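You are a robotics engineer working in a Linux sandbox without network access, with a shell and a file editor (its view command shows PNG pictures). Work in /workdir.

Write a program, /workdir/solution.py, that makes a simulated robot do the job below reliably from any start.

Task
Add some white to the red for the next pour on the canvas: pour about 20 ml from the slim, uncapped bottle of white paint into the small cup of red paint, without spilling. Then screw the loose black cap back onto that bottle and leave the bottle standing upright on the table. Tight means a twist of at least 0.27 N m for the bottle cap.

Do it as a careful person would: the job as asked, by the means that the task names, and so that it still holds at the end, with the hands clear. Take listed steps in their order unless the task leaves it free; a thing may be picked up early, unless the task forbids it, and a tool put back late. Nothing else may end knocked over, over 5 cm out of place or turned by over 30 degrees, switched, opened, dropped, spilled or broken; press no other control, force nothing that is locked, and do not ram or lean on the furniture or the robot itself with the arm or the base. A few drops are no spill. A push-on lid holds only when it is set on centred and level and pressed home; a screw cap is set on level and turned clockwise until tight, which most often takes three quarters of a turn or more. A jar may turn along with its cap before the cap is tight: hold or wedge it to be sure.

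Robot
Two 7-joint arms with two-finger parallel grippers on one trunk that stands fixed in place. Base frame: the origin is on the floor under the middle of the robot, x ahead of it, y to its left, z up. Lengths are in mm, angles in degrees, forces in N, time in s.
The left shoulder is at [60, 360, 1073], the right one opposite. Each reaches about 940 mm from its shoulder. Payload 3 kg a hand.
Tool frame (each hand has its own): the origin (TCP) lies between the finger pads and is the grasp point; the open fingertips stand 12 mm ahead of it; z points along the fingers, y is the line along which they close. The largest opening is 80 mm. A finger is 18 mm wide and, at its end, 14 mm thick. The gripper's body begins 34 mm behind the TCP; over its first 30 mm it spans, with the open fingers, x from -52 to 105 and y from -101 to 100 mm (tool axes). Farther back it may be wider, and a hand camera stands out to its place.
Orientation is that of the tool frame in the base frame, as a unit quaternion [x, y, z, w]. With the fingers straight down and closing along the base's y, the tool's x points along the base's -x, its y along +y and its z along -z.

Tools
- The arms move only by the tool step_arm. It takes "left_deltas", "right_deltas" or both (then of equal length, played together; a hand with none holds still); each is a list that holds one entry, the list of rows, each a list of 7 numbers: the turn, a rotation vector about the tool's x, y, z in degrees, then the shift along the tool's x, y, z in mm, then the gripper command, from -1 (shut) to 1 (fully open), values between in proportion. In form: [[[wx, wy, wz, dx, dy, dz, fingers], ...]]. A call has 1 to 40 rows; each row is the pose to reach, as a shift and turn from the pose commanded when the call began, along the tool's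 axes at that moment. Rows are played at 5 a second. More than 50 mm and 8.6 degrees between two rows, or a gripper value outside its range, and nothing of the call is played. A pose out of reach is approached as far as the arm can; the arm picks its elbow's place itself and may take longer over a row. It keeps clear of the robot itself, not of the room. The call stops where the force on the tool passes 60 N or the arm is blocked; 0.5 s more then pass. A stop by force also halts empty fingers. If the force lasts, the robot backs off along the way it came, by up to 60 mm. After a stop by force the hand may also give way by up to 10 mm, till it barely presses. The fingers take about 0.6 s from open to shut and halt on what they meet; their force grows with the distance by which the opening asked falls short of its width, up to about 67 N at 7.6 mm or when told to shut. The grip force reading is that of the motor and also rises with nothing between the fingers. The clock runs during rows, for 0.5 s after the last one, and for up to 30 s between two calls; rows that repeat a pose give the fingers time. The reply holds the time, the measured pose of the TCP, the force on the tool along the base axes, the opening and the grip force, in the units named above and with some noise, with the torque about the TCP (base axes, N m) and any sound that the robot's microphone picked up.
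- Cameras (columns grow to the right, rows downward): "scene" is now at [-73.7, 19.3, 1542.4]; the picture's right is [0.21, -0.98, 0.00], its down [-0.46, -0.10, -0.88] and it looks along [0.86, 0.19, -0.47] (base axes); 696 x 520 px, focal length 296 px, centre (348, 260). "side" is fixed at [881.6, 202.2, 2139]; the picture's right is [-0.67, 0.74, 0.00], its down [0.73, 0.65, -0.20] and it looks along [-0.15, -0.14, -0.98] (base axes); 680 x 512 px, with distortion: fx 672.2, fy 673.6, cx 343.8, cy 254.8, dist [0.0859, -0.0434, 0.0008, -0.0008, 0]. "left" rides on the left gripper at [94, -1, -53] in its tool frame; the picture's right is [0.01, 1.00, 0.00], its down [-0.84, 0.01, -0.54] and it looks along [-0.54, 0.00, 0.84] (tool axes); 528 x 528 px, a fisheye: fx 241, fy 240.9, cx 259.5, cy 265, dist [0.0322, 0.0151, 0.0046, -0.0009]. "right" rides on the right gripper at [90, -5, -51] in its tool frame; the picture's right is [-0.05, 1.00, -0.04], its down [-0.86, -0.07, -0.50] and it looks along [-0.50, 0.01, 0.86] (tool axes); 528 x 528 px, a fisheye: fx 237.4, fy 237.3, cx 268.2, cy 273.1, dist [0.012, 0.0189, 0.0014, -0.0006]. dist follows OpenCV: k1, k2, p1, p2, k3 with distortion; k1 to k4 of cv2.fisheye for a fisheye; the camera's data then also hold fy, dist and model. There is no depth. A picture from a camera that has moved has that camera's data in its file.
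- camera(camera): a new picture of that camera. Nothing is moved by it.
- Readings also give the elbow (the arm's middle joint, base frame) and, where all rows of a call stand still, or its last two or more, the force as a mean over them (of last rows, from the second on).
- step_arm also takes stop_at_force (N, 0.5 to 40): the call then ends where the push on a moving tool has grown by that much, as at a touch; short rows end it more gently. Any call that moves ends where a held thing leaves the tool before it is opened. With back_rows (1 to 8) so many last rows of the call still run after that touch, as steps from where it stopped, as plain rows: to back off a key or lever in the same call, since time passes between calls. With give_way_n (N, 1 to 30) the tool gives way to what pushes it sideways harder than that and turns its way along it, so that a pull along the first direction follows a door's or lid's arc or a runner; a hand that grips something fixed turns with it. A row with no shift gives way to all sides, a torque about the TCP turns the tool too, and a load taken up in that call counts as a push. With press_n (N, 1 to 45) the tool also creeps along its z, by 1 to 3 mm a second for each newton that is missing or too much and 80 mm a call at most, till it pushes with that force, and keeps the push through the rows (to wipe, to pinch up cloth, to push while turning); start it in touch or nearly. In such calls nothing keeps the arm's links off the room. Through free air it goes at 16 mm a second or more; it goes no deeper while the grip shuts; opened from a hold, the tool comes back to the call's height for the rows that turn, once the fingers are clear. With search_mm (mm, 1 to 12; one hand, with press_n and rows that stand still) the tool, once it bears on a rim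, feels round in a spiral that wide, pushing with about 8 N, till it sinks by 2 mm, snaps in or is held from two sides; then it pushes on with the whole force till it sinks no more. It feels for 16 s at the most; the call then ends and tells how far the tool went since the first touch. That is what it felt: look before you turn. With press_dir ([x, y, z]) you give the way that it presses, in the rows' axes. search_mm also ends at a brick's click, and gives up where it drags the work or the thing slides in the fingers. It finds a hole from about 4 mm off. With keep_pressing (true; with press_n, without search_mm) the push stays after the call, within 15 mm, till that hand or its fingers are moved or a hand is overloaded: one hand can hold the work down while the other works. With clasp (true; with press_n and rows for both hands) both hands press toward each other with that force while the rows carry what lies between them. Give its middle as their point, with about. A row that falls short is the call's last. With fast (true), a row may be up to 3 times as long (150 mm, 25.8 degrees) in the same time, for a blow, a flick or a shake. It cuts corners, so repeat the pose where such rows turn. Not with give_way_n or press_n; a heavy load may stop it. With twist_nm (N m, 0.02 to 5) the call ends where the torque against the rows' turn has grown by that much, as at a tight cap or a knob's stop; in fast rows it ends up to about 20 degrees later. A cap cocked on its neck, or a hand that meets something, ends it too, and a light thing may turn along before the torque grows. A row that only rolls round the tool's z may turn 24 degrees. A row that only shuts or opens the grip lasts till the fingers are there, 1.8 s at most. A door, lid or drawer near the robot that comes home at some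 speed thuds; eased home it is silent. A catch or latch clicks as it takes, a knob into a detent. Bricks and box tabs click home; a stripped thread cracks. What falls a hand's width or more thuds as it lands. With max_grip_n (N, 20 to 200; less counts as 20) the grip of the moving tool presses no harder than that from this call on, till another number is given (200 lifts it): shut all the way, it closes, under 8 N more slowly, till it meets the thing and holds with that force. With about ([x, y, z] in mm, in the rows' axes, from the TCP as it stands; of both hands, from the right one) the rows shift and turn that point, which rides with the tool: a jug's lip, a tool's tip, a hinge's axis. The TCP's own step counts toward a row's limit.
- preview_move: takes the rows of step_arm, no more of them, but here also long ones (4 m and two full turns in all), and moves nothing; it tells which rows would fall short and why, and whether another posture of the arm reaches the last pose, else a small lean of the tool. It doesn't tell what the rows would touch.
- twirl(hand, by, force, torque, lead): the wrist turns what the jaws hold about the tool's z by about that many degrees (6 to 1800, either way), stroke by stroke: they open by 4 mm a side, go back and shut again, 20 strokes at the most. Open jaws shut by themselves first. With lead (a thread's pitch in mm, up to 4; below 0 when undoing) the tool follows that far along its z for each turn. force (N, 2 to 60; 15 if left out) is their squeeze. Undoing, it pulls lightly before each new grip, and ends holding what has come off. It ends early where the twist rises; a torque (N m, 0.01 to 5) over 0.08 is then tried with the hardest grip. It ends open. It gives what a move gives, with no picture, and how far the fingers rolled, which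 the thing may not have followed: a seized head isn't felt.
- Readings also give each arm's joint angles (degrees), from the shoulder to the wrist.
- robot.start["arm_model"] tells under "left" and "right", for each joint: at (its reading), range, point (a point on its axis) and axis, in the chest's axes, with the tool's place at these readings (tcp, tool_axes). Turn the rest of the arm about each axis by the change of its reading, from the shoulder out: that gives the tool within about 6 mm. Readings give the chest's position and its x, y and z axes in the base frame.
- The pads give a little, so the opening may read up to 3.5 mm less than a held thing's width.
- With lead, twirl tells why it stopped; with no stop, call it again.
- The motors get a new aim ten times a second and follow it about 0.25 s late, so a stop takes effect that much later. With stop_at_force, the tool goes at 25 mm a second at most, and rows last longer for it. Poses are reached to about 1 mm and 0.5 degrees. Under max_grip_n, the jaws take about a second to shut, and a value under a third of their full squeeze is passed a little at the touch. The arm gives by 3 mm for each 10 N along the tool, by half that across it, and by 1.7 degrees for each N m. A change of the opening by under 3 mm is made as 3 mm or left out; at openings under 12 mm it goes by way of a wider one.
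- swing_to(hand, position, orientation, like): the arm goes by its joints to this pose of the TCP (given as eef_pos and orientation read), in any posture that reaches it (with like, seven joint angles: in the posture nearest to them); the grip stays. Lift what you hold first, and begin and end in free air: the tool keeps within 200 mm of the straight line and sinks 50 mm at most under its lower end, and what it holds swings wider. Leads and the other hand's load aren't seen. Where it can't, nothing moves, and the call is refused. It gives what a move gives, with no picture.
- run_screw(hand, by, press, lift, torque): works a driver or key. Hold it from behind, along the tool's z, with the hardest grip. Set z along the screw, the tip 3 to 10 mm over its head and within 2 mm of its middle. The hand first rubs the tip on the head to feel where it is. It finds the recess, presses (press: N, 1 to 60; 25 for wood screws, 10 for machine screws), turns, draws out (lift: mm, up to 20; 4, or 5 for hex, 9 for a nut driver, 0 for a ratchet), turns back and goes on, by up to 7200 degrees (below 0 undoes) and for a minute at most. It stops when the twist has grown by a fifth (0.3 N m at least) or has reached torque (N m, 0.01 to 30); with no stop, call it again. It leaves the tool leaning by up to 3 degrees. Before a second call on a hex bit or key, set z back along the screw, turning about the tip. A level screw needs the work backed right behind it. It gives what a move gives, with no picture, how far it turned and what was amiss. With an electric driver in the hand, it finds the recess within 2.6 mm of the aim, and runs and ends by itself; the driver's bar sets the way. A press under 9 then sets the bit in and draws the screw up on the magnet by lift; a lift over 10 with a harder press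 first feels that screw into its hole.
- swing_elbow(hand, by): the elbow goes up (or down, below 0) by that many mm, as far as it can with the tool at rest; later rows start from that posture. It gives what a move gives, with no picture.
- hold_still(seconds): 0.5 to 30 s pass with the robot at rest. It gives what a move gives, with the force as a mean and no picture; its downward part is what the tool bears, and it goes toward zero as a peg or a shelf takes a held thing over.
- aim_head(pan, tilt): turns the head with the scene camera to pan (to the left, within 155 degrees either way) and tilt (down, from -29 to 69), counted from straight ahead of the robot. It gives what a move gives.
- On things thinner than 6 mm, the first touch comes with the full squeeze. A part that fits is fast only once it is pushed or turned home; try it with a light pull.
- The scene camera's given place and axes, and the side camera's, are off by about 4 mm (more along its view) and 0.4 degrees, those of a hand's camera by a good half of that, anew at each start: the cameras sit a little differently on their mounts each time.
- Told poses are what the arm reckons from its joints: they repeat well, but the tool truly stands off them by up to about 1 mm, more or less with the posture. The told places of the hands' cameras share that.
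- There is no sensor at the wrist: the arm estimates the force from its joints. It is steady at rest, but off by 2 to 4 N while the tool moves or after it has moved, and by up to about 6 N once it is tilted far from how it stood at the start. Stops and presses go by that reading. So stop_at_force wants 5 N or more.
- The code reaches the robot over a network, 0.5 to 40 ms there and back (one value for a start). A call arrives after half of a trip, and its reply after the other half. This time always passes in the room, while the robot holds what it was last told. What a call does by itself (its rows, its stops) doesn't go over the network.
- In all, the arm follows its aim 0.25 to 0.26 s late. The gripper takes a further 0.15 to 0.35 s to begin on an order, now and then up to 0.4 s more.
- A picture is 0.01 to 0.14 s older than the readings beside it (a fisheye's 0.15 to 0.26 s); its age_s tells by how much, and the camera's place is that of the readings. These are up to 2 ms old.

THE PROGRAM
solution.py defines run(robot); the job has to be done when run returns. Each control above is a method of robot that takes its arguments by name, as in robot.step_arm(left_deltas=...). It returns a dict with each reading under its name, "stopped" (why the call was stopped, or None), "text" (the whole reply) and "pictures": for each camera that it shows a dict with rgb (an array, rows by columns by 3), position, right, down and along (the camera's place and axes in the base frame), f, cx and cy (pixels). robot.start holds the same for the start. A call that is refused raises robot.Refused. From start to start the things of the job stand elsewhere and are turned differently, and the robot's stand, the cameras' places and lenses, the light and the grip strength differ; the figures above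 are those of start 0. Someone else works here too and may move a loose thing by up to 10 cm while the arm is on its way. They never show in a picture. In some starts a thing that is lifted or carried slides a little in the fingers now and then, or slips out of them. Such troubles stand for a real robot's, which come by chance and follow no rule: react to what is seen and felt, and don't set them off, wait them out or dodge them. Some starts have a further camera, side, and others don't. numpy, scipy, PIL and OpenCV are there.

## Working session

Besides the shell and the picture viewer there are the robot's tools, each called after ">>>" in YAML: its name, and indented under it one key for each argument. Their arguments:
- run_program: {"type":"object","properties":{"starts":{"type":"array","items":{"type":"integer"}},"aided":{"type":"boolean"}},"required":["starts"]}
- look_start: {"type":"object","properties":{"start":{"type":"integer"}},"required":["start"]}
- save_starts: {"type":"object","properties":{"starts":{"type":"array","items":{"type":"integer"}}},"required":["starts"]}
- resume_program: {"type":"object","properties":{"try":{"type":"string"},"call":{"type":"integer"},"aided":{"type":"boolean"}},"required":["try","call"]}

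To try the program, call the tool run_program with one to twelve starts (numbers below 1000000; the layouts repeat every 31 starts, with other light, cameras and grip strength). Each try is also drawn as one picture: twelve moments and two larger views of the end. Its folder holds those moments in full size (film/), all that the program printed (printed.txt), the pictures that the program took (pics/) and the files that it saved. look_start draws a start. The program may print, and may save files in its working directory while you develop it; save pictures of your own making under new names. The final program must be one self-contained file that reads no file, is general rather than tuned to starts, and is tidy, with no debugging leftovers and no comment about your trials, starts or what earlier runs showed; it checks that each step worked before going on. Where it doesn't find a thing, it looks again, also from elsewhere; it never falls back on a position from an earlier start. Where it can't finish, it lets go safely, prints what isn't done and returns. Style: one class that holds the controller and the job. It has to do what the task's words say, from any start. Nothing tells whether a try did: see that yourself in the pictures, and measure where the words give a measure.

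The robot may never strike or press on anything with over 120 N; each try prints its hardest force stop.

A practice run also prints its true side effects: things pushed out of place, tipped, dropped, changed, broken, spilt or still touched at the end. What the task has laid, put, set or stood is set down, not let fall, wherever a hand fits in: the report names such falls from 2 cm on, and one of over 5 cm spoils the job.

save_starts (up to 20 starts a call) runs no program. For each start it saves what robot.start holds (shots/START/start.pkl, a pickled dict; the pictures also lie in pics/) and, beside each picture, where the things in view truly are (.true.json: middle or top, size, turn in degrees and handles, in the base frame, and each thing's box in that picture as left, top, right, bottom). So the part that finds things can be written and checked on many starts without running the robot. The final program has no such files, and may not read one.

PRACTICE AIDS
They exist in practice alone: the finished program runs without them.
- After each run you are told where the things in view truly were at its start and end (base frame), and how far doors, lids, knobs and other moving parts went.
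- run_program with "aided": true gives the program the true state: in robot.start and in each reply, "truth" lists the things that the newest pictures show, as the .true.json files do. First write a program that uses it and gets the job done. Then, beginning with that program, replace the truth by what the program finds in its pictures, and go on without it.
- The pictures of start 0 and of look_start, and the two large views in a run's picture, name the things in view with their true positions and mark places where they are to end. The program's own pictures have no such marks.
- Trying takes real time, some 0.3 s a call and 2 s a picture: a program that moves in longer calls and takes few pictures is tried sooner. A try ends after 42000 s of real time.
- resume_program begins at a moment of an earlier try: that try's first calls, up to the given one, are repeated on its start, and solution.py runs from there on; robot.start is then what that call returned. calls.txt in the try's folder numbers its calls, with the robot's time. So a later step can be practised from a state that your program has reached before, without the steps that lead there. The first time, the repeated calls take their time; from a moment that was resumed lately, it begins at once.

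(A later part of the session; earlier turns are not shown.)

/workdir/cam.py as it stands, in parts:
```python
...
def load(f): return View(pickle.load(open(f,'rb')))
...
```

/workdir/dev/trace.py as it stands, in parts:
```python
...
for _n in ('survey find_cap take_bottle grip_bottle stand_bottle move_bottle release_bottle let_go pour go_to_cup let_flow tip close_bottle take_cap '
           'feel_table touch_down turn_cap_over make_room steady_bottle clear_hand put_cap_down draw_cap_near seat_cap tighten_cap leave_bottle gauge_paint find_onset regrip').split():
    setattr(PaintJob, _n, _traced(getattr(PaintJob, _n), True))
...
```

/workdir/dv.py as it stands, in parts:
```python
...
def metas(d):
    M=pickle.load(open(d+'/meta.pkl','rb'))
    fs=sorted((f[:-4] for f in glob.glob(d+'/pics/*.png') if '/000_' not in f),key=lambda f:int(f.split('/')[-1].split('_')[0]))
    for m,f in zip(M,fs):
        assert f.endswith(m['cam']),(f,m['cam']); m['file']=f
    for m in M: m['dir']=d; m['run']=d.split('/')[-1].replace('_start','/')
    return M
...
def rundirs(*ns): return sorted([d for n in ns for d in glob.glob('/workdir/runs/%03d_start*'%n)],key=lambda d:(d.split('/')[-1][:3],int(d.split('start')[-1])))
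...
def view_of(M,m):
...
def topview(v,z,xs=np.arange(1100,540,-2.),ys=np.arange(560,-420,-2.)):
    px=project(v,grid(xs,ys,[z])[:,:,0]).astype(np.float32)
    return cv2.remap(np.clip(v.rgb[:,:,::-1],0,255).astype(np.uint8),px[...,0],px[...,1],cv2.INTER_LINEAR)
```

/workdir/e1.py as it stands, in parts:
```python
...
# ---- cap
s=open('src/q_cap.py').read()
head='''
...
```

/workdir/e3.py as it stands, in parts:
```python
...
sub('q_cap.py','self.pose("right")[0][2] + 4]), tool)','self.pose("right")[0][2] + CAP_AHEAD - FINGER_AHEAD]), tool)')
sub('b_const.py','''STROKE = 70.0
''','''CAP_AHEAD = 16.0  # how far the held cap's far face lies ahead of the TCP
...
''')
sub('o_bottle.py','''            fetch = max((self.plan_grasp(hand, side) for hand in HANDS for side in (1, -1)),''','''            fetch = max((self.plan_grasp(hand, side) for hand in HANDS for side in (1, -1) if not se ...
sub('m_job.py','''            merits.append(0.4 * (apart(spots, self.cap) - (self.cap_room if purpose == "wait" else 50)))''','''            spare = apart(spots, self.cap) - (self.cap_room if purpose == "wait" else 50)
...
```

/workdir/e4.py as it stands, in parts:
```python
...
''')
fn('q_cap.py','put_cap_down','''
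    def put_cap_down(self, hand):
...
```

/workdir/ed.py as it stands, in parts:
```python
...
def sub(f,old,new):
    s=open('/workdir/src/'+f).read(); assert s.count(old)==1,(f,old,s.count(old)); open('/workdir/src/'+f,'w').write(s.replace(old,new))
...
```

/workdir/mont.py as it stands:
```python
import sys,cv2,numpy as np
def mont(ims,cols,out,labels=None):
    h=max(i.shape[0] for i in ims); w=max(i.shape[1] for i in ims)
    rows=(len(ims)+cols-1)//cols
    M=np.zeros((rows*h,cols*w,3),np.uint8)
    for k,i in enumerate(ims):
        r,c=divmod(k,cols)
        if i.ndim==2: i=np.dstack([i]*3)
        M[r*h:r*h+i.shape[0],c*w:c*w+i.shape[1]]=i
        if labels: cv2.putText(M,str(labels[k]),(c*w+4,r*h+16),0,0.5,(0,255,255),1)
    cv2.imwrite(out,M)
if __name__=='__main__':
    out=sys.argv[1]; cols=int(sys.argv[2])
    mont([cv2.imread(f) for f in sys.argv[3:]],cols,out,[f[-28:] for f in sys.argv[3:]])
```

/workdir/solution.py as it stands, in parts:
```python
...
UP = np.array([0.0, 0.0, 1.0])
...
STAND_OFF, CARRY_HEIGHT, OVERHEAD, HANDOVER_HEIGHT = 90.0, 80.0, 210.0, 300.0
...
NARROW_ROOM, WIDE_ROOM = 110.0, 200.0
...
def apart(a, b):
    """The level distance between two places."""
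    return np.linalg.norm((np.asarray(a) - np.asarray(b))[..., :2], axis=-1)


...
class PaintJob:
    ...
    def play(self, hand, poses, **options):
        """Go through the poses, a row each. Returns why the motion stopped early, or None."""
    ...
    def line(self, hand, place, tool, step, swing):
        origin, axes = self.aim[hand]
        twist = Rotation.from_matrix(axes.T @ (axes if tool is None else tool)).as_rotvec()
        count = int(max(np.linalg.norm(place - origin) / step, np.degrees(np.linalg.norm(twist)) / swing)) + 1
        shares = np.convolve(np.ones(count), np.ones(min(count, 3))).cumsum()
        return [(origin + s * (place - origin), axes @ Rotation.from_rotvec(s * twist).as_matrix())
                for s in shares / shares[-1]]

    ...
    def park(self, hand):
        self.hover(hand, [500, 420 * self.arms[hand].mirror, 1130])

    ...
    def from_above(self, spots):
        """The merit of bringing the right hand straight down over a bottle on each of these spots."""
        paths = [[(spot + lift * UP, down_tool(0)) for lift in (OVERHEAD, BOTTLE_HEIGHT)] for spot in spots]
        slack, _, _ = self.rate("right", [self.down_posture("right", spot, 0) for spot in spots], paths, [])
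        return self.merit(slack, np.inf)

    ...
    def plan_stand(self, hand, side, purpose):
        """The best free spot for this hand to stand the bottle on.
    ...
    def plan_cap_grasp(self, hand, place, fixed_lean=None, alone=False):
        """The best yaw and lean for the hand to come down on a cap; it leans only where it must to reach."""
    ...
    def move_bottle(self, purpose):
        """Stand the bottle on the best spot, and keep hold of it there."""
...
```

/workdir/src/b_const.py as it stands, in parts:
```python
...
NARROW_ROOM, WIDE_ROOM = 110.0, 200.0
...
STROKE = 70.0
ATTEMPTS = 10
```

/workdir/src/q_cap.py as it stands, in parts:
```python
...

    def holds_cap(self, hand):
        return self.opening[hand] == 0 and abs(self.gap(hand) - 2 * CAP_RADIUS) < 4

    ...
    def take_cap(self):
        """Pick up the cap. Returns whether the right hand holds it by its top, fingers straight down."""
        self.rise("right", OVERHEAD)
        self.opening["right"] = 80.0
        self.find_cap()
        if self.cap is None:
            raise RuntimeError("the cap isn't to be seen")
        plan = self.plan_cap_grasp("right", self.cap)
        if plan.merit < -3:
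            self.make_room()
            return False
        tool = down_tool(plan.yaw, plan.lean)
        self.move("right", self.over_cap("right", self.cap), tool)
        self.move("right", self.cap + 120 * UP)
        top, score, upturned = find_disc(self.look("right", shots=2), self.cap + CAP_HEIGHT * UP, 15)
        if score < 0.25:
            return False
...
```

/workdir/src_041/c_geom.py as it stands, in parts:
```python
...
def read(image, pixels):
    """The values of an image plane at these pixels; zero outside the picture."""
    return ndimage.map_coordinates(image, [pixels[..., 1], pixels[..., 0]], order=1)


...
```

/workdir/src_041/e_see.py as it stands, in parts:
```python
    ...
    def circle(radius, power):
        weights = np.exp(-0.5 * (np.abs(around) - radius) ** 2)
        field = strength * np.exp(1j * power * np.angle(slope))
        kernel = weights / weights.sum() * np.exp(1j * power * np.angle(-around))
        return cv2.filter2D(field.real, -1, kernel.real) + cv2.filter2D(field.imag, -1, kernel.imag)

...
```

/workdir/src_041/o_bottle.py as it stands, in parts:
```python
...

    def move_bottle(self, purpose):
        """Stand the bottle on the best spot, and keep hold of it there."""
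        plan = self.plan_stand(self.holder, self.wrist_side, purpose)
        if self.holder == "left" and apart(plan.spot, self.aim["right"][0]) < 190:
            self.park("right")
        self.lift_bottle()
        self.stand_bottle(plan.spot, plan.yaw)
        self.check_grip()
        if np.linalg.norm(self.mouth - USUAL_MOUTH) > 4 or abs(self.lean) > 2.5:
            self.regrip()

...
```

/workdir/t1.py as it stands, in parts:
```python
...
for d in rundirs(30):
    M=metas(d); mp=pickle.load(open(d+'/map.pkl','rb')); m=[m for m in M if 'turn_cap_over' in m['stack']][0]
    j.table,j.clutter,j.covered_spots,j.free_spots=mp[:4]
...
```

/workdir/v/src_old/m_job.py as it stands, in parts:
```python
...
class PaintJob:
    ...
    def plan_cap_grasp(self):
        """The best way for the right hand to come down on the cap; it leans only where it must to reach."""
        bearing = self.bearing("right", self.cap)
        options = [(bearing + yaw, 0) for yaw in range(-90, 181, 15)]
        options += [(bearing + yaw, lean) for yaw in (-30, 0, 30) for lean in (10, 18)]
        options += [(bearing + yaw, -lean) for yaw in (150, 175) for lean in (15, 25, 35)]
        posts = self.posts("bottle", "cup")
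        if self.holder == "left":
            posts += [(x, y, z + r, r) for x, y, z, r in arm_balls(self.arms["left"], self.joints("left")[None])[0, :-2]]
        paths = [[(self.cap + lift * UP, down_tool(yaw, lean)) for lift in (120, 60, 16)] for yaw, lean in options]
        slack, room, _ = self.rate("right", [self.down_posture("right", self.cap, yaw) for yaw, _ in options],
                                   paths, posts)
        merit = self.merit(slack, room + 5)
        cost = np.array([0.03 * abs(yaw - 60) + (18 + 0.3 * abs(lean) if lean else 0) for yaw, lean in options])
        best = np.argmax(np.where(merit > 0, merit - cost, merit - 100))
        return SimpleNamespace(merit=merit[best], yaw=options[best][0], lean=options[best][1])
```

```bash
cd /workdir && for d in runs/03[2-5]_start* runs/045_start*; do [ -f $d/log.txt ] || continue; if grep -q "> move_bottle screw" $d/log.txt; then s=${d##*start}; echo "$(basename $d) L$((s%31)) put=$(grep -c '> put_cap_down\|> draw_cap' $d/log.txt) room=$(grep -c '> make_room' $d/log.txt) $(grep -A1 '> move_bottle \(screw\|wait\)' $d/log.txt | grep -o 'merit=.*' | tr '\n' ' ' | sed 's/\.00\?\b//g' | cut -c1-200)"; fi; done; ls -d runs/03[2-5]_start* | wc -l
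```

```text
032_start500 L4 put=1 room=0 merit=25 spot=[785 180 802.1] yaw=24.05} merit=25 spot=[785 -90 802.1] yaw=6.17} 
033_start508 L12 put=1 room=0 merit=25 spot=[785 240 798.6] yaw=28.61} merit=25 spot=[785 240 798.6] yaw=28.61} merit=25 spot=[785 240 798.6] yaw=28.61} merit=22 spot=[785 -150 798.6] yaw=2.89} 
033_start516 L20 put=1 room=0 merit=25 spot=[800 150 800.2] yaw=22.16} merit=25 spot=[785 -90 800.2] yaw=6.17} 
034_start520 L24 put=0 room=1 merit=25 spot=[740 0 798.2] yaw=10.09} merit=25 spot=[755 165 798.2] yaw=22.32} merit=25 spot=[740 0 798.2] yaw=10.09} 
034_start521 L25 put=1 room=0 merit=10.01 spot=[740 75 806.4] yaw=31.25} merit=25 spot=[785 -90 806.4] yaw=6.16} 
034_start524 L28 put=0 room=1 merit=25 spot=[755 -15 797.5] yaw=9.64} merit=25 spot=[830 105 797.5] yaw=19.67} merit=25 spot=[785 -90 797.5] yaw=6.17} 
034_start525 L29 put=1 room=0 merit=23.90 spot=[755 105 795.2] yaw=33.85} merit=25 spot=[785 -90 795.2] yaw=6.17} 
035_start525 L29 put=1 room=0 merit=23.92 spot=[755 105 795.9] yaw=33.85} merit=25 spot=[785 -90 795.9] yaw=6.17} 
035_start527 L0 put=0 room=0 merit=25 spot=[830 195 804.4] yaw=-66.09} merit=13.54 spot=[740 -225 804.4] yaw=-62.70} 
035_start558 L0 put=0 room=0 merit=25 spot=[830 195 804.2] yaw=-66.09} merit=13.78 spot=[740 -225 804.2] yaw=-62.70} 
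035_start589 L0 put=0 room=0 merit=25 spot=[830 195 804.1] yaw=-66.08} merit=14.26 spot=[740 -225 804.1] yaw=-62.69} 
045_start2019 L4 put=2 room=0 merit=25 spot=[785 180 803.6] yaw=24.05} merit=25 spot=[785 -90 803.5] yaw=6.17} merit=25 spot=[785 165 803.5] yaw=22.94} merit=25 spot=[785 165 803.5] yaw=22.94} merit=25 spot=[785 165 803.5] yaw=22.
045_start2027 L12 put=1 room=0 merit=25 spot=[785 240 798.6] yaw=28.60} merit=22.24 spot=[785 -150 798.6] yaw=2.88} 
045_start2035 L20 put=1 room=0 merit=25 spot=[800 150 802.1] yaw=22.14} merit=25 spot=[785 -90 802.1] yaw=6.16} 
045_start2040 L25 put=1 room=0 merit=10.57 spot=[740 75 807.1] yaw=31.25} merit=25 spot=[785 -90 807.1] yaw=6.16} 
045_start2044 L29 put=1 room=0 merit=24.11 spot=[755 105 796.9] yaw=33.84} merit=25 spot=[785 -90 796.9] yaw=6.17} 
44
```

```bash
cd /workdir && python - <<'E'
from ed import *
sub('b_const.py','ATTEMPTS = 10','ATTEMPTS = 14')
sub('q_cap.py','''    def holds_cap(self, hand):''','''    def bring_bottle_back(self):
        """Once the cap has been drawn near, stand the bottle ready for it, if that leaves room to pick the cap up."""
        room, self.cap_room = self.cap_room, NARROW_ROOM
        here, there = self.from_above([self.bottle, self.plan_stand("left", self.wrist_side, "wait").spot])
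        if here < -3 < there and not self.plan_cap_grasp("right", self.cap, alone=True).lean:
            self.move_bottle("wait")
        else:
            self.cap_room = room

    def holds_cap(self, hand):''')
sub('q_cap.py','''        plan = self.plan_cap_grasp("right", self.cap)
        if plan.merit < -3:''','''        if self.holder and self.cap_lean:
            self.bring_bottle_back()
        plan = self.plan_cap_grasp("right", self.cap)
        if plan.merit < -3:''')
E
sed -i "s/draw_cap_near seat_cap/draw_cap_near bring_bottle_back seat_cap/" dev/trace.py
cat src/*.py | awk 'length>120'; cat src/*.py dev/trace.py dev/nopour.py > solution.py; python -c "import solution"
```

```text
(no output)
```

>>> run_program:
  starts: [2050,2058,2066,2071,2075]
  aided: true

```text
start 2050: the program ran to its end; ended at 288 s after 202 calls; force stops 0; side effects: none; picture: runs/046_start2050/film.png
truly, at the start (base frame, mm): white paint bottle middle [759.0, 29.0, 880.0], turned 160.0 degrees; red paint cup middle [885.0, 422.0, 830.0], turned -152.0 degrees
truly, at the end (base frame, mm): white paint bottle middle [785.0, -90.0, 880.0], turned 156.0 degrees; red paint cup middle [885.0, 422.0, 830.0], turned -152.0 degrees
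truly, parts that move: scale tare button slides from 0 (shut) to 2 (open) mm: -0 at the start, -0 to -0 on the way, -0 at the end; orange pot lid turns from 0 (shut) to 130 (open) degrees: -0 at the start, -0 to -0 on the way, -0 at the end
Done: about 20 ml poured, the cap is tight and the bottle stands.

start 2058: the program ran to its end; ended at 324 s after 238 calls; force stops 0; side effects: none; picture: runs/046_start2058/film.png
truly, at the start (base frame, mm): white paint bottle middle [808.0, 111.0, 875.0], turned -19.0 degrees; red paint cup middle [765.0, 22.0, 824.0], turned -166.0 degrees
truly, at the end (base frame, mm): white paint bottle middle [785.0, -165.0, 875.0], turned -29.0 degrees; red paint cup middle [765.0, 22.0, 824.0], turned -166.0 degrees; bottle cap middle [785.0, -165.0, 947.0], turned 6.0 degrees
truly, parts that move: scale tare button slides from 0 (shut) to 2 (open) mm: -0 at the start, -0 to -0 on the way, -0 at the end; spray bottle trigger turns from 0 (shut) to 20 (open) degrees: -0 at the start, -0 to -0 on the way, -0 at the end; orange pot lid turns from 0 (shut) to 130 (open) degrees: -0 at the start, -0 to -0 on the way, -0 at the end
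Done: about 20 ml poured, the cap is tight and the bottle stands.

start 2066: the program ran to its end; ended at 1028 s after 770 calls; force stops 0; side effects: none; picture: runs/046_start2066/film.png
truly, at the start (base frame, mm): white paint bottle middle [848.0, 112.0, 879.0], turned 119.0 degrees; red paint cup middle [832.0, 350.0, 829.0], turned -48.0 degrees
truly, at the end (base frame, mm): white paint bottle middle [801.0, 148.0, 879.0], turned 128.0 degrees; red paint cup middle [832.0, 350.0, 829.0], turned -48.0 degrees
truly, parts that move: scale tare button slides from 0 (shut) to 2 (open) mm: -0 at the start, -0 to -0 on the way, -0 at the end; orange pot lid turns from 0 (shut) to 130 (open) degrees: -0 at the start, -0 to -0 on the way, -0 at the end; spray bottle trigger turns from 0 (shut) to 20 (open) degrees: -0 at the start, -0 to -0 on the way, -0 at the end
Setback in screwing the cap on: the bottle has slid in the fingers
Setback in screwing the cap on: the bottle has slid in the fingers
Setback in screwing the cap on: the cap didn't go on
Setback in screwing the cap on: the cap didn't go on
Setback in screwing the cap on: the cap didn't go on
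Not done: screwing the cap on, seeing the capped bottle stand (about 20 ml poured).

start 2071: the program ran to its end; ended at 298 s after 218 calls; force stops 0; side effects: none; picture: runs/046_start2071/film.png
truly, at the start (base frame, mm): white paint bottle middle [875.0, 30.0, 883.0], turned 161.0 degrees; red paint cup middle [726.0, 196.0, 833.0], turned -147.0 degrees
truly, at the end (base frame, mm): white paint bottle middle [746.0, -1.0, 883.0], turned 146.0 degrees; red paint cup middle [726.0, 196.0, 833.0], turned -147.0 degrees
truly, parts that move: scale tare button slides from 0 (shut) to 2 (open) mm: -0 at the start, -0 to -0 on the way, -0 at the end; orange pot lid turns from 0 (shut) to 130 (open) degrees: -0 at the start, -0 to -0 on the way, -0 at the end; spray bottle trigger turns from 0 (shut) to 20 (open) degrees: -0 at the start, -0 to -0 on the way, -0 at the end
Done: about 20 ml poured, the cap is tight and the bottle stands.

start 2075: the program ran to its end; ended at 433 s after 310 calls; force stops 0; side effects: none; picture: runs/046_start2075/film.png
truly, at the start (base frame, mm): white paint bottle middle [757.0, 57.0, 873.0], turned -149.0 degrees; red paint cup middle [753.0, 226.0, 823.0], turned 149.0 degrees; bottle cap middle [839.0, -141.0, 804.0], turned -56.0 degrees
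truly, at the end (base frame, mm): white paint bottle middle [753.0, -14.0, 873.0], turned -155.0 degrees; red paint cup middle [753.0, 226.0, 823.0], turned 149.0 degrees
truly, parts that move: scale tare button slides from 0 (shut) to 2 (open) mm: -0 at the start, -0 to -0 on the way, -0 at the end; spray bottle trigger turns from 0 (shut) to 20 (open) degrees: -0 at the start, -0 to -0 on the way, -0 at the end
Setback in screwing the cap on: the bottle has slid in the fingers
Setback in screwing the cap on: the bottle has slid in the fingers
Done: about 20 ml poured, the cap is tight and the bottle stands.
```

```bash
cd /workdir && cp solution_041.py solution.py; for s in 2050 2058 2066 2071 2075; do echo == $s; W=150 ./lg 46 $s "> draw_cap|put_cap|bring_b|> move_bottle|plan_stand|make_room|= take_cap|held thing|thud|= tighten" | sed 's/; the commanded pose is now the measured one//'; done
```

```text
== 2050
20 23.1   = plan_stand {merit=25 spot=[785 -90 803.1] yaw=6.18}
96 99.9 > move_bottle wait
96 99.9   = plan_stand {merit=25 spot=[785 180 804.1] yaw=24.06}
121 137.8 > draw_cap_near
132 153.1   = take_cap False
138 161.4 > bring_bottle_back
138 161.4   = plan_stand {merit=25 spot=[800 75 804.1] yaw=16.94}
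152 182.1   = take_cap True
152 182.1 > move_bottle screw
152 182.1   = plan_stand {merit=25 spot=[785 -90 804.1] yaw=6.18}
188 270   = tighten_cap True
== 2058
20 24.2   = plan_stand {merit=22.91 spot=[785 -165 798.2] yaw=-13.91}
20 24.2   = plan_stand {merit=-31.06 spot=[800 -180 798.2] yaw=-58.12}
20 24.2   = plan_stand {merit=16.17 spot=[785 -165 798.2] yaw=-13.91}
20 24.2   = plan_stand {merit=25 spot=[785 240 798.2] yaw=-47.40}
20 24.2   = plan_stand {merit=16.17 spot=[785 -165 798.2] yaw=-6.94}
20 24.2   = plan_stand {merit=16.17 spot=[785 -165 798.2] yaw=53.06}
50 51 > move_bottle regrasp
50 51   = plan_stand {merit=25 spot=[785 240 798.1] yaw=-47.40}
69 79.4   = plan_stand {merit=22.91 spot=[785 -165 798.1] yaw=-13.91}
134 147.2 > move_bottle wait
134 147.2   = plan_stand {merit=25 spot=[785 240 798.1] yaw=28.60}
159 179.2 > draw_cap_near
168 193.3   = take_cap False
174 198.5 > bring_bottle_back
174 198.5   = plan_stand {merit=25 spot=[785 240 798.1] yaw=28.60}
187 218.4   = take_cap True
187 218.4 > move_bottle screw
187 218.4   = plan_stand {merit=24.04 spot=[785 -165 798.1] yaw=-13.91}
224 305.7   = tighten_cap True
== 2066
20 23.2   = plan_stand {merit=25 spot=[785 -90 802] yaw=6.17}
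92 97.3 > move_bottle wait
92 97.3   = plan_stand {merit=25 spot=[800 150 802.3] yaw=22.16}
129 151.4   = plan_stand {merit=25 spot=[785 -90 802.3] yaw=6.17}
146 169.7 > move_bottle wait
146 169.7   = plan_stand {merit=25 spot=[800 150 802.2] yaw=22.16}
183 224.8   = plan_stand {merit=25 spot=[785 -90 802.2] yaw=6.17}
203 245.4 > move_bottle wait
203 245.4   = plan_stand {merit=25 spot=[800 150 802.3] yaw=22.16}
228 276.5 > draw_cap_near
237 289.6   = take_cap False
243 294.9 > bring_bottle_back
243 294.9   = plan_stand {merit=2.06 spot=[770 -15 802.3] yaw=10.16}
243 294.9 > move_bottle wait
243 294.9   = plan_stand {merit=2.06 spot=[770 -15 802.3] yaw=10.16}
252 310.4 > make_room
253 311.3 > move_bottle wait
253 311.3   = plan_stand {merit=25 spot=[800 150 802.3] yaw=22.16}
261 323.5   = take_cap False
266 327.4 > bring_bottle_back
266 327.4   = plan_stand {merit=2.43 spot=[770 -15 802.3] yaw=10.16}
266 327.4 > move_bottle wait
266 327.4   = plan_stand {merit=2.43 spot=[770 -15 802.3] yaw=10.16}
275 342.9 > make_room
276 343.8 > move_bottle wait
276 343.8   = plan_stand {merit=25 spot=[800 150 802.3] yaw=22.16}
284 356   = take_cap False
289 359.7 > bring_bottle_back
289 359.7   = plan_stand {merit=2.43 spot=[770 -15 802.3] yaw=10.16}
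289 359.7 > move_bottle wait
289 359.7   = plan_stand {merit=2.43 spot=[770 -15 802.3] yaw=10.16}
298 375.5 > make_room
299 376.4 > move_bottle wait
299 376.4   = plan_stand {merit=25 spot=[800 150 802.3] yaw=22.16}
307 388.8   = take_cap False
312 392.7 > bring_bottle_back
312 392.7   = plan_stand {merit=2.43 spot=[770 -15 802.3] yaw=10.16}
312 392.7 > move_bottle wait
312 392.7   = plan_stand {merit=2.43 spot=[770 -15 802.3] yaw=10.16}
321 408.5 > make_room
322 409.4 > move_bottle wait
322 409.4   = plan_stand {merit=25 spot=[800 150 802.3] yaw=22.16}
330 421.9   = take_cap False
335 425.6 > bring_bottle_back
335 425.6   = plan_stand {merit=2.43 spot=[770 -15 802.3] yaw=10.16}
335 425.6 > move_bottle wait
335 425.6   = plan_stand {merit=2.43 spot=[770 -15 802.3] yaw=10.16}
344 441.1 > make_room
345 442 > move_bottle wait
345 442   = plan_stand {merit=25 spot=[800 150 802.3] yaw=22.16}
353 454.4   = take_cap False
384 495.5   = plan_stand {merit=25 spot=[785 -90 802.3] yaw=6.17}
402 514.9 > move_bottle wait
402 514.9   = plan_stand {merit=25 spot=[802.5 149.5 802.4] yaw=22.18}
415 530.5 > bring_bottle_back
415 530.5   = plan_stand {merit=2.43 spot=[770 -15 802.4] yaw=10.16}
415 530.5 > move_bottle wait
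415 530.5   = plan_stand {merit=2.43 spot=[770 -15 802.4] yaw=10.16}
424 546.8 > make_room
425 547.8 > move_bottle wait
425 547.8   = plan_stand {merit=25 spot=[802.5 149.5 802.4] yaw=22.18}
433 560.3   = take_cap False
438 564.8 > bring_bottle_back
438 564.8   = plan_stand {merit=2.43 spot=[770 -15 802.4] yaw=10.16}
438 564.8 > move_bottle wait
438 564.8   = plan_stand {merit=2.43 spot=[770 -15 802.4] yaw=10.16}
447 581 > make_room
448 581.9 > move_bottle wait
448 581.9   = plan_stand {merit=25 spot=[802.5 149.5 802.4] yaw=22.18}
456 594.4   = take_cap False
461 598.2 > bring_bottle_back
461 598.2   = plan_stand {merit=2.43 spot=[770 -15 802.4] yaw=10.16}
461 598.2 > move_bottle wait
461 598.2   = plan_stand {merit=2.43 spot=[770 -15 802.4] yaw=10.16}
470 613.7 > make_room
471 614.6 > move_bottle wait
471 614.6   = plan_stand {merit=25 spot=[802.5 149.5 802.4] yaw=22.18}
479 626.9   = take_cap False
484 631.4 > bring_bottle_back
484 631.4   = plan_stand {merit=2.06 spot=[770 -15 802.4] yaw=10.16}
484 631.4 > move_bottle wait
484 631.4   = plan_stand {merit=2.06 spot=[770 -15 802.4] yaw=10.16}
493 647.7 > make_room
494 648.6 > move_bottle wait
494 648.6   = plan_stand {merit=25 spot=[802.5 149.5 802.4] yaw=22.18}
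502 660.9   = take_cap False
507 665.4 > bring_bottle_back
507 665.4   = plan_stand {merit=2.43 spot=[770 -15 802.4] yaw=10.16}
507 665.4 > move_bottle wait
507 665.4   = plan_stand {merit=2.43 spot=[770 -15 802.4] yaw=10.16}
516 681.5 > make_room
517 682.5 > move_bottle wait
517 682.5   = plan_stand {merit=25 spot=[802.5 149.5 802.4] yaw=22.18}
525 694.9   = take_cap False
530 699.3 > bring_bottle_back
530 699.3   = plan_stand {merit=2.43 spot=[770 -15 802.4] yaw=10.16}
530 699.3 > move_bottle wait
530 699.3   = plan_stand {merit=2.43 spot=[770 -15 802.4] yaw=10.16}
539 715.6 > make_room
540 716.6 > move_bottle wait
540 716.6   = plan_stand {merit=25 spot=[802.5 149.5 802.4] yaw=22.18}
548 728.8   = take_cap False
579 770   = plan_stand {merit=25 spot=[785 -90 802.4] yaw=6.17}
599 790.7 > move_bottle wait
599 790.7   = plan_stand {merit=25 spot=[805.4 149.2 802.3] yaw=22.21}
612 806.3 > bring_bottle_back
612 806.3   = plan_stand {merit=2.43 spot=[770 -15 802.3] yaw=10.16}
612 806.3 > move_bottle wait
612 806.3   = plan_stand {merit=2.43 spot=[770 -15 802.3] yaw=10.16}
621 822.3 > make_room
622 823.2 > move_bottle wait
622 823.2   = plan_stand {merit=25 spot=[805.4 149.2 802.3] yaw=22.21}
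644 848.4   = take_cap False
649 852.9 > bring_bottle_back
649 852.9   = plan_stand {merit=2.43 spot=[770 -15 802.4] yaw=10.16}
649 852.9 > move_bottle wait
649 852.9   = plan_stand {merit=2.43 spot=[770 -15 802.4] yaw=10.16}
658 868.5 > make_room
659 869.4 > move_bottle wait
659 869.4   = plan_stand {merit=25 spot=[805.4 149.2 802.4] yaw=22.21}
667 881.5   = take_cap False
672 885.3 > bring_bottle_back
672 885.3   = plan_stand {merit=2.43 spot=[770 -15 802.4] yaw=10.16}
672 885.3 > move_bottle wait
672 885.3   = plan_stand {merit=2.43 spot=[770 -15 802.4] yaw=10.16}
681 900.7 > make_room
682 901.6 > move_bottle wait
682 901.6   = plan_stand {merit=25 spot=[805.4 149.2 802.4] yaw=22.21}
690 913.9   = take_cap False
695 917.6 > bring_bottle_back
695 917.6   = plan_stand {merit=2.43 spot=[770 -15 802.4] yaw=10.16}
695 917.6 > move_bottle wait
695 917.6   = plan_stand {merit=2.43 spot=[770 -15 802.4] yaw=10.16}
704 933.4 > make_room
705 934.3 > move_bottle wait
705 934.3   = plan_stand {merit=25 spot=[805.4 149.2 802.4] yaw=22.21}
713 946.8   = take_cap False
718 950.5 > bring_bottle_back
718 950.5   = plan_stand {merit=2.43 spot=[770 -15 802.4] yaw=10.16}
718 950.5 > move_bottle wait
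718 950.5   = plan_stand {merit=2.43 spot=[770 -15 802.4] yaw=10.16}
727 966.1 > make_room
728 967 > move_bottle wait
728 967   = plan_stand {merit=25 spot=[805.4 149.2 802.4] yaw=22.21}
736 979.4   = take_cap False
741 983.1 > bring_bottle_back
741 983.1   = plan_stand {merit=2.06 spot=[770 -15 802.4] yaw=10.16}
741 983.1 > move_bottle wait
741 983.1   = plan_stand {merit=2.06 spot=[770 -15 802.4] yaw=10.16}
750 998.5 > make_room
751 999.4 > move_bottle wait
751 999.4   = plan_stand {merit=25 spot=[805.4 149.2 802.4] yaw=22.21}
759 1011.7   = take_cap False
== 2071
20 23.2   = plan_stand {merit=25 spot=[785 -90 805.6] yaw=6.16}
94 97.8 > move_bottle wait
94 97.8   = plan_stand {merit=10.94 spot=[740 75 806.9] yaw=31.25}
119 129.1 > draw_cap_near
130 144.9   = take_cap False
136 150 > bring_bottle_back
136 150   = plan_stand {merit=10.38 spot=[755 0 806.9] yaw=10.60}
136 150 > move_bottle wait
136 150   = plan_stand {merit=10.38 spot=[755 0 806.9] yaw=10.60}
172 199.7   = take_cap True
204 279.6   = tighten_cap True
== 2075
20 23.3   = plan_stand {merit=25 spot=[785 -90 795.9] yaw=6.17}
93 97.5 > move_bottle wait
93 97.5   = plan_stand {merit=24.12 spot=[755 105 796] yaw=33.84}
130 152.4   = plan_stand {merit=25 spot=[785 -90 796] yaw=6.17}
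148 171.8 > move_bottle wait
148 171.8   = plan_stand {merit=24.36 spot=[755 105 796.3] yaw=33.84}
185 225   = plan_stand {merit=25 spot=[785 -90 796.3] yaw=6.17}
205 246 > move_bottle wait
205 246   = plan_stand {merit=24.20 spot=[755 105 796.4] yaw=33.84}
230 278.4 > draw_cap_near
239 292.2   = take_cap False
245 297.4 > bring_bottle_back
245 297.4   = plan_stand {merit=18.28 spot=[755 -15 796.4] yaw=9.64}
245 297.4 > move_bottle wait
245 297.4   = plan_stand {merit=18.28 spot=[755 -15 796.4] yaw=9.64}
269 336.6   = take_cap True
296 413.4   = tighten_cap True
```

```bash
cd /workdir && python - <<'E'
from ed import *
s=open('src/q_cap.py').read()
a=s.index('    def bring_bottle_back'); b=s.index('    def holds_cap')
open('src/q_cap.py','w').write(s[:a]+s[b:])
sub('q_cap.py','''        if self.holder and self.cap_lean:
            self.bring_bottle_back()
''','')
E
sed -i "s/ bring_bottle_back//" dev/trace.py
python - <<'E'
from dv import *
ims=[]
for d in rundirs(46):
    M=metas(d); m=[x for x in M if x['cam']=='right'][1]; v=view_of(M,m)
    t=pickle.load(open(d+'/map.pkl','rb'))[0]
    xs=np.arange(1000,600,-2.); ys=np.arange(60,-440,-2.)
    im=topview(v,t,xs,ys).copy()
    for (x,y),c in (((785,-90),(0,255,0)),((785,-280),(0,255,255))): cv2.circle(im,(int((60-y)/2),int((1000-x)/2)),7,c,1)
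    cv2.putText(im,d[-4:],(3,14),0,.5,(0,255,255),1); ims.append(im)
cv2.imwrite('edges_46.png',np.hstack(ims))
E
```

```text
(no output)
```

View /workdir/edges_46.png

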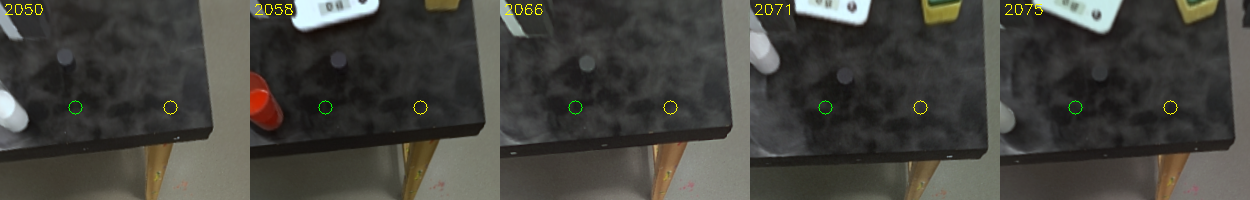

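```bash
cd /workdir && python - <<'E'
from ed import *
sub('o_bottle.py','''        if self.holder == "left" and apart(plan.spot, self.aim["right"][0]) < 190:
            self.park("right")
''','''        if self.holder == "left":
            self.give_way(plan.spot)
''')
sub('o_bottle.py','''    def move_bottle(self, purpose):''','''    def give_way(self, spot):
        """Keep the right hand away from the spot. With the cap it goes along the table, and so stays over it."""
        def too_near():
            return apart(spot, self.aim["right"][0]) < WIDE_ROOM - 10

        if too_near() and self.holds_cap("right"):
            aside = spot + WIDE_ROOM * np.cross(self.edge[1], UP) + OVERHEAD * UP
            self.play("right", self.line("right", aside, None, 30, 6))
        if too_near():
            self.park("right")

    def move_bottle(self, purpose):''')
E
diff -r src_041 src; sed -n '/^def front_edge/,/^def /p' src/e_see.py
cat src/*.py | awk 'length>120'; cat src/*.py dev/trace.py dev/nopour.py > solution.py; python -c "import solution"
```

```text
diff -r src_041/b_const.py src/b_const.py
30c30
< STAND_OFF, CARRY_HEIGHT, OVERHEAD, HANDOVER_HEIGHT = 90.0, 80.0, 210.0, 300.0
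---
> STAND_OFF, LOW_CARRY, CARRY_HEIGHT, OVERHEAD, HANDOVER_HEIGHT = 90.0, 50.0, 80.0, 210.0, 300.0
36c36
< ATTEMPTS = 10
---
> ATTEMPTS = 14
diff -r src_041/m_job.py src/m_job.py
270a271,275
>     def posts_round_cap(self):
>         """What the hand that has the cap must keep clear of, the arm that holds the bottle included."""
>         balls = arm_balls(self.arms["left"], self.joints("left")[None])[0, :-2] if self.holder else []
>         return self.posts("bottle", "cup") + [(x, y, z + radius, radius) for x, y, z, radius in balls]
> 
283,286d287
<         posts = self.posts("bottle", "cup")
<         if self.holder:
<             balls = arm_balls(self.arms["left"], self.joints("left")[None])[0, :-2]
<             posts += [(x, y, z + radius, radius) for x, y, z, radius in balls]
290c291
<                                    [] if alone else posts)
---
>                                    [] if alone else self.posts_round_cap())
diff -r src_041/o_bottle.py src/o_bottle.py
83a84,94
>     def give_way(self, spot):
>         """Keep the right hand away from the spot. With the cap it goes along the table, and so stays over it."""
>         def too_near():
>             return apart(spot, self.aim["right"][0]) < WIDE_ROOM - 10
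> 
>         if too_near() and self.holds_cap("right"):
>             aside = spot + WIDE_ROOM * np.cross(self.edge[1], UP) + OVERHEAD * UP
>             self.play("right", self.line("right", aside, None, 30, 6))
>         if too_near():
>             self.park("right")
> 
87,88c98,99
<         if self.holder == "left" and apart(plan.spot, self.aim["right"][0]) < 190:
<             self.park("right")
---
>         if self.holder == "left":
>             self.give_way(plan.spot)
diff -r src_041/q_cap.py src/q_cap.py
72a73,74
>         if plan.lean and self.holds_cap("right") and self.draw_cap_near():
>             return False
82a85,96
>     def draw_cap_near(self):
>         """Move the cap to a handier spot, so low that it can't fall far. Returns whether the way was clear for it."""
>         self.rise("right", LOW_CARRY)
>         plan = self.plan_cap_rest("right", self.cap_lean)
>         path = self.line("right", plan.place + LOW_CARRY * UP, down_tool(plan.yaw, plan.lean), 10, 10)
>         slack, room, _ = self.rate("right", [self.joints("right")], [path], self.posts_round_cap())
>         if (self.merit(slack, room + 5)[0] < -3
>                 or any((apart(place, self.covered_spots) < CAP_RADIUS).any() for place, _ in path)):
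>             return False
>         self.lay_cap("right", plan, [])
>         return True
> 
85a100,103
>         self.lay_cap(hand, plan, [self.over_cap(hand, plan.place), plan.place + 120 * UP])
> 
>     def lay_cap(self, hand, plan, stops):
>         """Carry the cap by way of these stops, feel it down onto the table and let go."""
87,88c105
<         if all(self.carry_cap(hand, stop, tool)
<                for stop in (self.over_cap(hand, self.cap), self.cap + 120 * UP, self.cap + 40 * UP)):
---
>         if all(self.carry_cap(hand, stop, tool) for stop in [*stops, self.cap + LOW_CARRY * UP]):
def front_edge(views, table):
    """A point on the table's front edge and the level direction from there onto the table."""
    starts = grid(np.arange(520, 780, 2.0), [50], [table - TABLE_THICKNESS]).reshape(-1, 1, 1, 3)
    inward = heading(np.arange(-25, 25.1, 0.5))[:, None]
    lines = starts + np.cross(UP, inward) * np.arange(-300, 351, 25)[:, None]
    step = 0
    for view in views:
        image = np.log(cv2.GaussianBlur(view.rgb.max(2), (0, 0), 1.0) + 10)
        floor, face = (read(image, project(view, lines + side * 7 * inward)) for side in (-1, 1))
        step = step + np.percentile(floor - face, 30, axis=-1)
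    start, direction = np.unravel_index(step.argmax(), step.shape)
    return starts[start, 0, 0], inward[direction, 0]


def unlike_table(views, places):
```

>>> run_program:
  starts: [2046,2050,2058,2066,2071,2075]
  aided: true

```text
start 2046: the program ran to its end; ended at 242 s after 168 calls; force stops 0; side effects: none; picture: runs/047_start2046/film.png
truly, at the start (base frame, mm): white paint bottle middle [876.0, 222.0, 881.0], turned -102.0 degrees; red paint cup middle [675.0, 129.0, 831.0], turned 165.0 degrees; bottle cap middle [799.0, -122.0, 812.0], turned -59.0 degrees
truly, at the end (base frame, mm): white paint bottle middle [739.0, -227.0, 881.0], turned -121.0 degrees; red paint cup middle [675.0, 129.0, 831.0], turned 165.0 degrees; bottle cap middle [739.0, -227.0, 953.0], turned -44.0 degrees
truly, parts that move: scale tare button slides from 0 (shut) to 2 (open) mm: -0 at the start, -0 to -0 on the way, -0 at the end; spray bottle trigger turns from 0 (shut) to 20 (open) degrees: -0 at the start, -0 to -0 on the way, -0 at the end; orange pot lid turns from 0 (shut) to 130 (open) degrees: -0 at the start, -0 to -0 on the way, -0 at the end
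Done: about 20 ml poured, the cap is tight and the bottle stands.

start 2050: the program ran to its end; ended at 298 s after 206 calls; force stops 0; side effects: none; picture: runs/047_start2050/film.png
truly, at the start (base frame, mm): white paint bottle middle [759.0, 29.0, 880.0], turned 160.0 degrees; red paint cup middle [885.0, 422.0, 830.0], turned -152.0 degrees
truly, at the end (base frame, mm): white paint bottle middle [786.0, -90.0, 880.0], turned 156.0 degrees; red paint cup middle [885.0, 422.0, 830.0], turned -152.0 degrees
truly, parts that move: scale tare button slides from 0 (shut) to 2 (open) mm: -0 at the start, -0 to -0 on the way, -0 at the end; orange pot lid turns from 0 (shut) to 130 (open) degrees: -0 at the start, -0 to -0 on the way, -0 at the end
Done: about 20 ml poured, the cap is tight and the bottle stands.

start 2058: the program ran to its end; ended at 364 s after 260 calls; force stops 0; side effects: none; picture: runs/047_start2058/film.png
truly, at the start (base frame, mm): white paint bottle middle [808.0, 111.0, 875.0], turned -19.0 degrees; red paint cup middle [765.0, 22.0, 824.0], turned -166.0 degrees
truly, at the end (base frame, mm): white paint bottle middle [785.0, -165.0, 875.0], turned -30.0 degrees; red paint cup middle [765.0, 22.0, 824.0], turned -166.0 degrees; bottle cap middle [785.0, -165.0, 947.0], turned -21.0 degrees
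truly, parts that move: scale tare button slides from 0 (shut) to 2 (open) mm: -0 at the start, -0 to -0 on the way, -0 at the end; spray bottle trigger turns from 0 (shut) to 20 (open) degrees: -0 at the start, -0 to -0 on the way, -0 at the end; orange pot lid turns from 0 (shut) to 130 (open) degrees: -0 at the start, -0 to -0 on the way, -0 at the end
Done: about 20 ml poured, the cap is tight and the bottle stands.

start 2066: the program ran to its end; ended at 399 s after 277 calls; force stops 0; side effects: none; picture: runs/047_start2066/film.png
truly, at the start (base frame, mm): white paint bottle middle [848.0, 112.0, 879.0], turned 119.0 degrees; red paint cup middle [832.0, 350.0, 829.0], turned -48.0 degrees
truly, at the end (base frame, mm): white paint bottle middle [786.0, -91.0, 879.0], turned 112.0 degrees; red paint cup middle [832.0, 350.0, 829.0], turned -48.0 degrees
truly, parts that move: scale tare button slides from 0 (shut) to 2 (open) mm: -0 at the start, -0 to -0 on the way, -0 at the end; orange pot lid turns from 0 (shut) to 130 (open) degrees: -0 at the start, -0 to -0 on the way, -0 at the end; spray bottle trigger turns from 0 (shut) to 20 (open) degrees: -0 at the start, -0 to -0 on the way, -0 at the end
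Setback in screwing the cap on: the left hand didn't get where it was sent (stopped in row 11 (left hand): the held thing left the tool; the commanded pose is now the measured one)
Done: about 20 ml poured, the cap is tight and the bottle stands.

start 2071: the program ran to its end; ended at 289 s after 209 calls; force stops 0; side effects: none; picture: runs/047_start2071/film.png
truly, at the start (base frame, mm): white paint bottle middle [875.0, 30.0, 883.0], turned 161.0 degrees; red paint cup middle [726.0, 196.0, 833.0], turned -147.0 degrees
truly, at the end (base frame, mm): white paint bottle middle [786.0, -89.0, 883.0], turned 141.0 degrees; red paint cup middle [726.0, 196.0, 833.0], turned -147.0 degrees
truly, parts that move: scale tare button slides from 0 (shut) to 2 (open) mm: -0 at the start, -0 to -0 on the way, -0 at the end; orange pot lid turns from 0 (shut) to 130 (open) degrees: -0 at the start, -0 to -0 on the way, -0 at the end; spray bottle trigger turns from 0 (shut) to 20 (open) degrees: -0 at the start, -0 to -0 on the way, -0 at the end
Done: about 20 ml poured, the cap is tight and the bottle stands.

start 2075: the program ran to its end; ended at 280 s after 201 calls; force stops 0; side effects: none; picture: runs/047_start2075/film.png
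truly, at the start (base frame, mm): white paint bottle middle [757.0, 57.0, 873.0], turned -149.0 degrees; red paint cup middle [753.0, 226.0, 823.0], turned 149.0 degrees; bottle cap middle [839.0, -141.0, 804.0], turned -56.0 degrees
truly, at the end (base frame, mm): white paint bottle middle [784.0, -90.0, 873.0], turned -156.0 degrees; red paint cup middle [753.0, 226.0, 823.0], turned 149.0 degrees
truly, parts that move: scale tare button slides from 0 (shut) to 2 (open) mm: -0 at the start, -0 to -0 on the way, -0 at the end; spray bottle trigger turns from 0 (shut) to 20 (open) degrees: -0 at the start, -0 to -0 on the way, -0 at the end
Done: about 20 ml poured, the cap is tight and the bottle stands.
```

```bash
cd /workdir && cp solution_041.py solution.py; for s in 2046 2050 2058 2066 2071 2075; do echo == $s; W=150 ./lg 47 $s "> draw_cap|put_cap|> move_bottle screw|make_room|held thing|thud|= tighten|!" | sed 's/; the commanded pose is now the measured one//' | head -14; done; python - <<'E'
from dv import *
for d in rundirs(47):
    for m in metas(d):
        if 'move_bottle' in m['stack'] and m['st']['right_finger_gap']<35: print(d[-4:],m['n'],m['st']['left_eef_pos'],m['st']['right_eef_pos'],m['st']['right_finger_gap'])
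E
```

```text
== 2046
117 131 > move_bottle screw
154 222.3   = tighten_cap True
== 2050
124 144.9 > draw_cap_near
153 188 > move_bottle screw
192 280.7   = tighten_cap True
== 2058
155 172.8 > draw_cap_near
190 216.8 > move_bottle screw
191 219.4      step_arm ['heard: thud', 'stopped in row 9 (right hand): the held thing left the tool'] [80
246 345.4   = tighten_cap True
== 2066
97 103.9      step_arm ['stopped in row 11 (left hand): the held thing left the tool'] [847.5 111.7 941.7]
97 103.9 ! move_bottle RuntimeError("the left hand didn't get where it was sent (stopped in row 11 (left hand): the held thing left the tool; the comm
97 103.9 ! steady_bottle RuntimeError("the left hand didn't get where it was sent (stopped in row 11 (left hand): the held thing left the tool; the co
97 103.9 ! close_bottle RuntimeError("the left hand didn't get where it was sent (stopped in row 11 (left hand): the held thing left the tool; the com
172 196.6 > draw_cap_near
202 237      step_arm ['heard: thud', 'stopped in row 4 (right hand): the held thing left the tool'] [796 
223 262.9 > move_bottle screw
263 379.9   = tighten_cap True
== 2071
123 133.3 > draw_cap_near
154 177.3 > move_bottle screw
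195 271.2   = tighten_cap True
== 2075
119 131.2 > draw_cap_near
153 177.5 > move_bottle screw
187 261.5   = tighten_cap True
2046 121 [830.6, 195.8, 943.9] [762.1, -423.4, 1015.4] 29.6
2046 126 [738.6, -224.0, 863.8] [762.0, -423.5, 1015.4] 29.6
2050 157 [784.2, 180.6, 942.5] [807.0, -289.1, 1013.6] 29.7
2050 162 [786.4, -89.9, 862.9] [806.8, -288.7, 1013.4] 29.7
2058 194 [782.7, 239.3, 937.6] [805.9, -357.9, 1007.7] 0.0
2058 199 [782.5, -165.1, 858.0] [805.8, -357.9, 1007.7] 0.0
2066 227 [799.7, 151.1, 941.6] [802.1, -288.4, 1012.0] 30.1
2066 232 [785.5, -90.5, 862.0] [802.0, -288.5, 1011.9] 30.1
2071 158 [740.7, 75.8, 945.6] [793.8, -289.9, 1015.9] 30.0
2071 163 [787.3, -89.4, 866.4] [793.7, -289.9, 1015.9] 30.0
2075 157 [754.1, 106.0, 934.8] [798.8, -290.0, 1004.6] 29.7
2075 162 [786.1, -90.3, 855.6] [798.3, -290.4, 1004.8] 29.7
```

```bash
cd /workdir && cat src/*.py > solution.py && python -c "import solution" && cp solution.py solution_048.py && cp -r src src_048 && grep -n "open(\|pickle\|truth\|imwrite\|print(" solution.py; wc -l solution.py
```

```text
1459:                print(f"Done: about {self.poured:.0f} ml poured, the cap is tight and the bottle stands.")
1462:                print(f"Setback in {steps[0][0]}: {setback}")
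1466:            print(f"The hands couldn't be cleared: {setback}")
1467:        print("Not done: " + ", ".join(name for name, _ in steps) + f" (about {self.poured:.0f} ml poured).")
1471 solution.py
```

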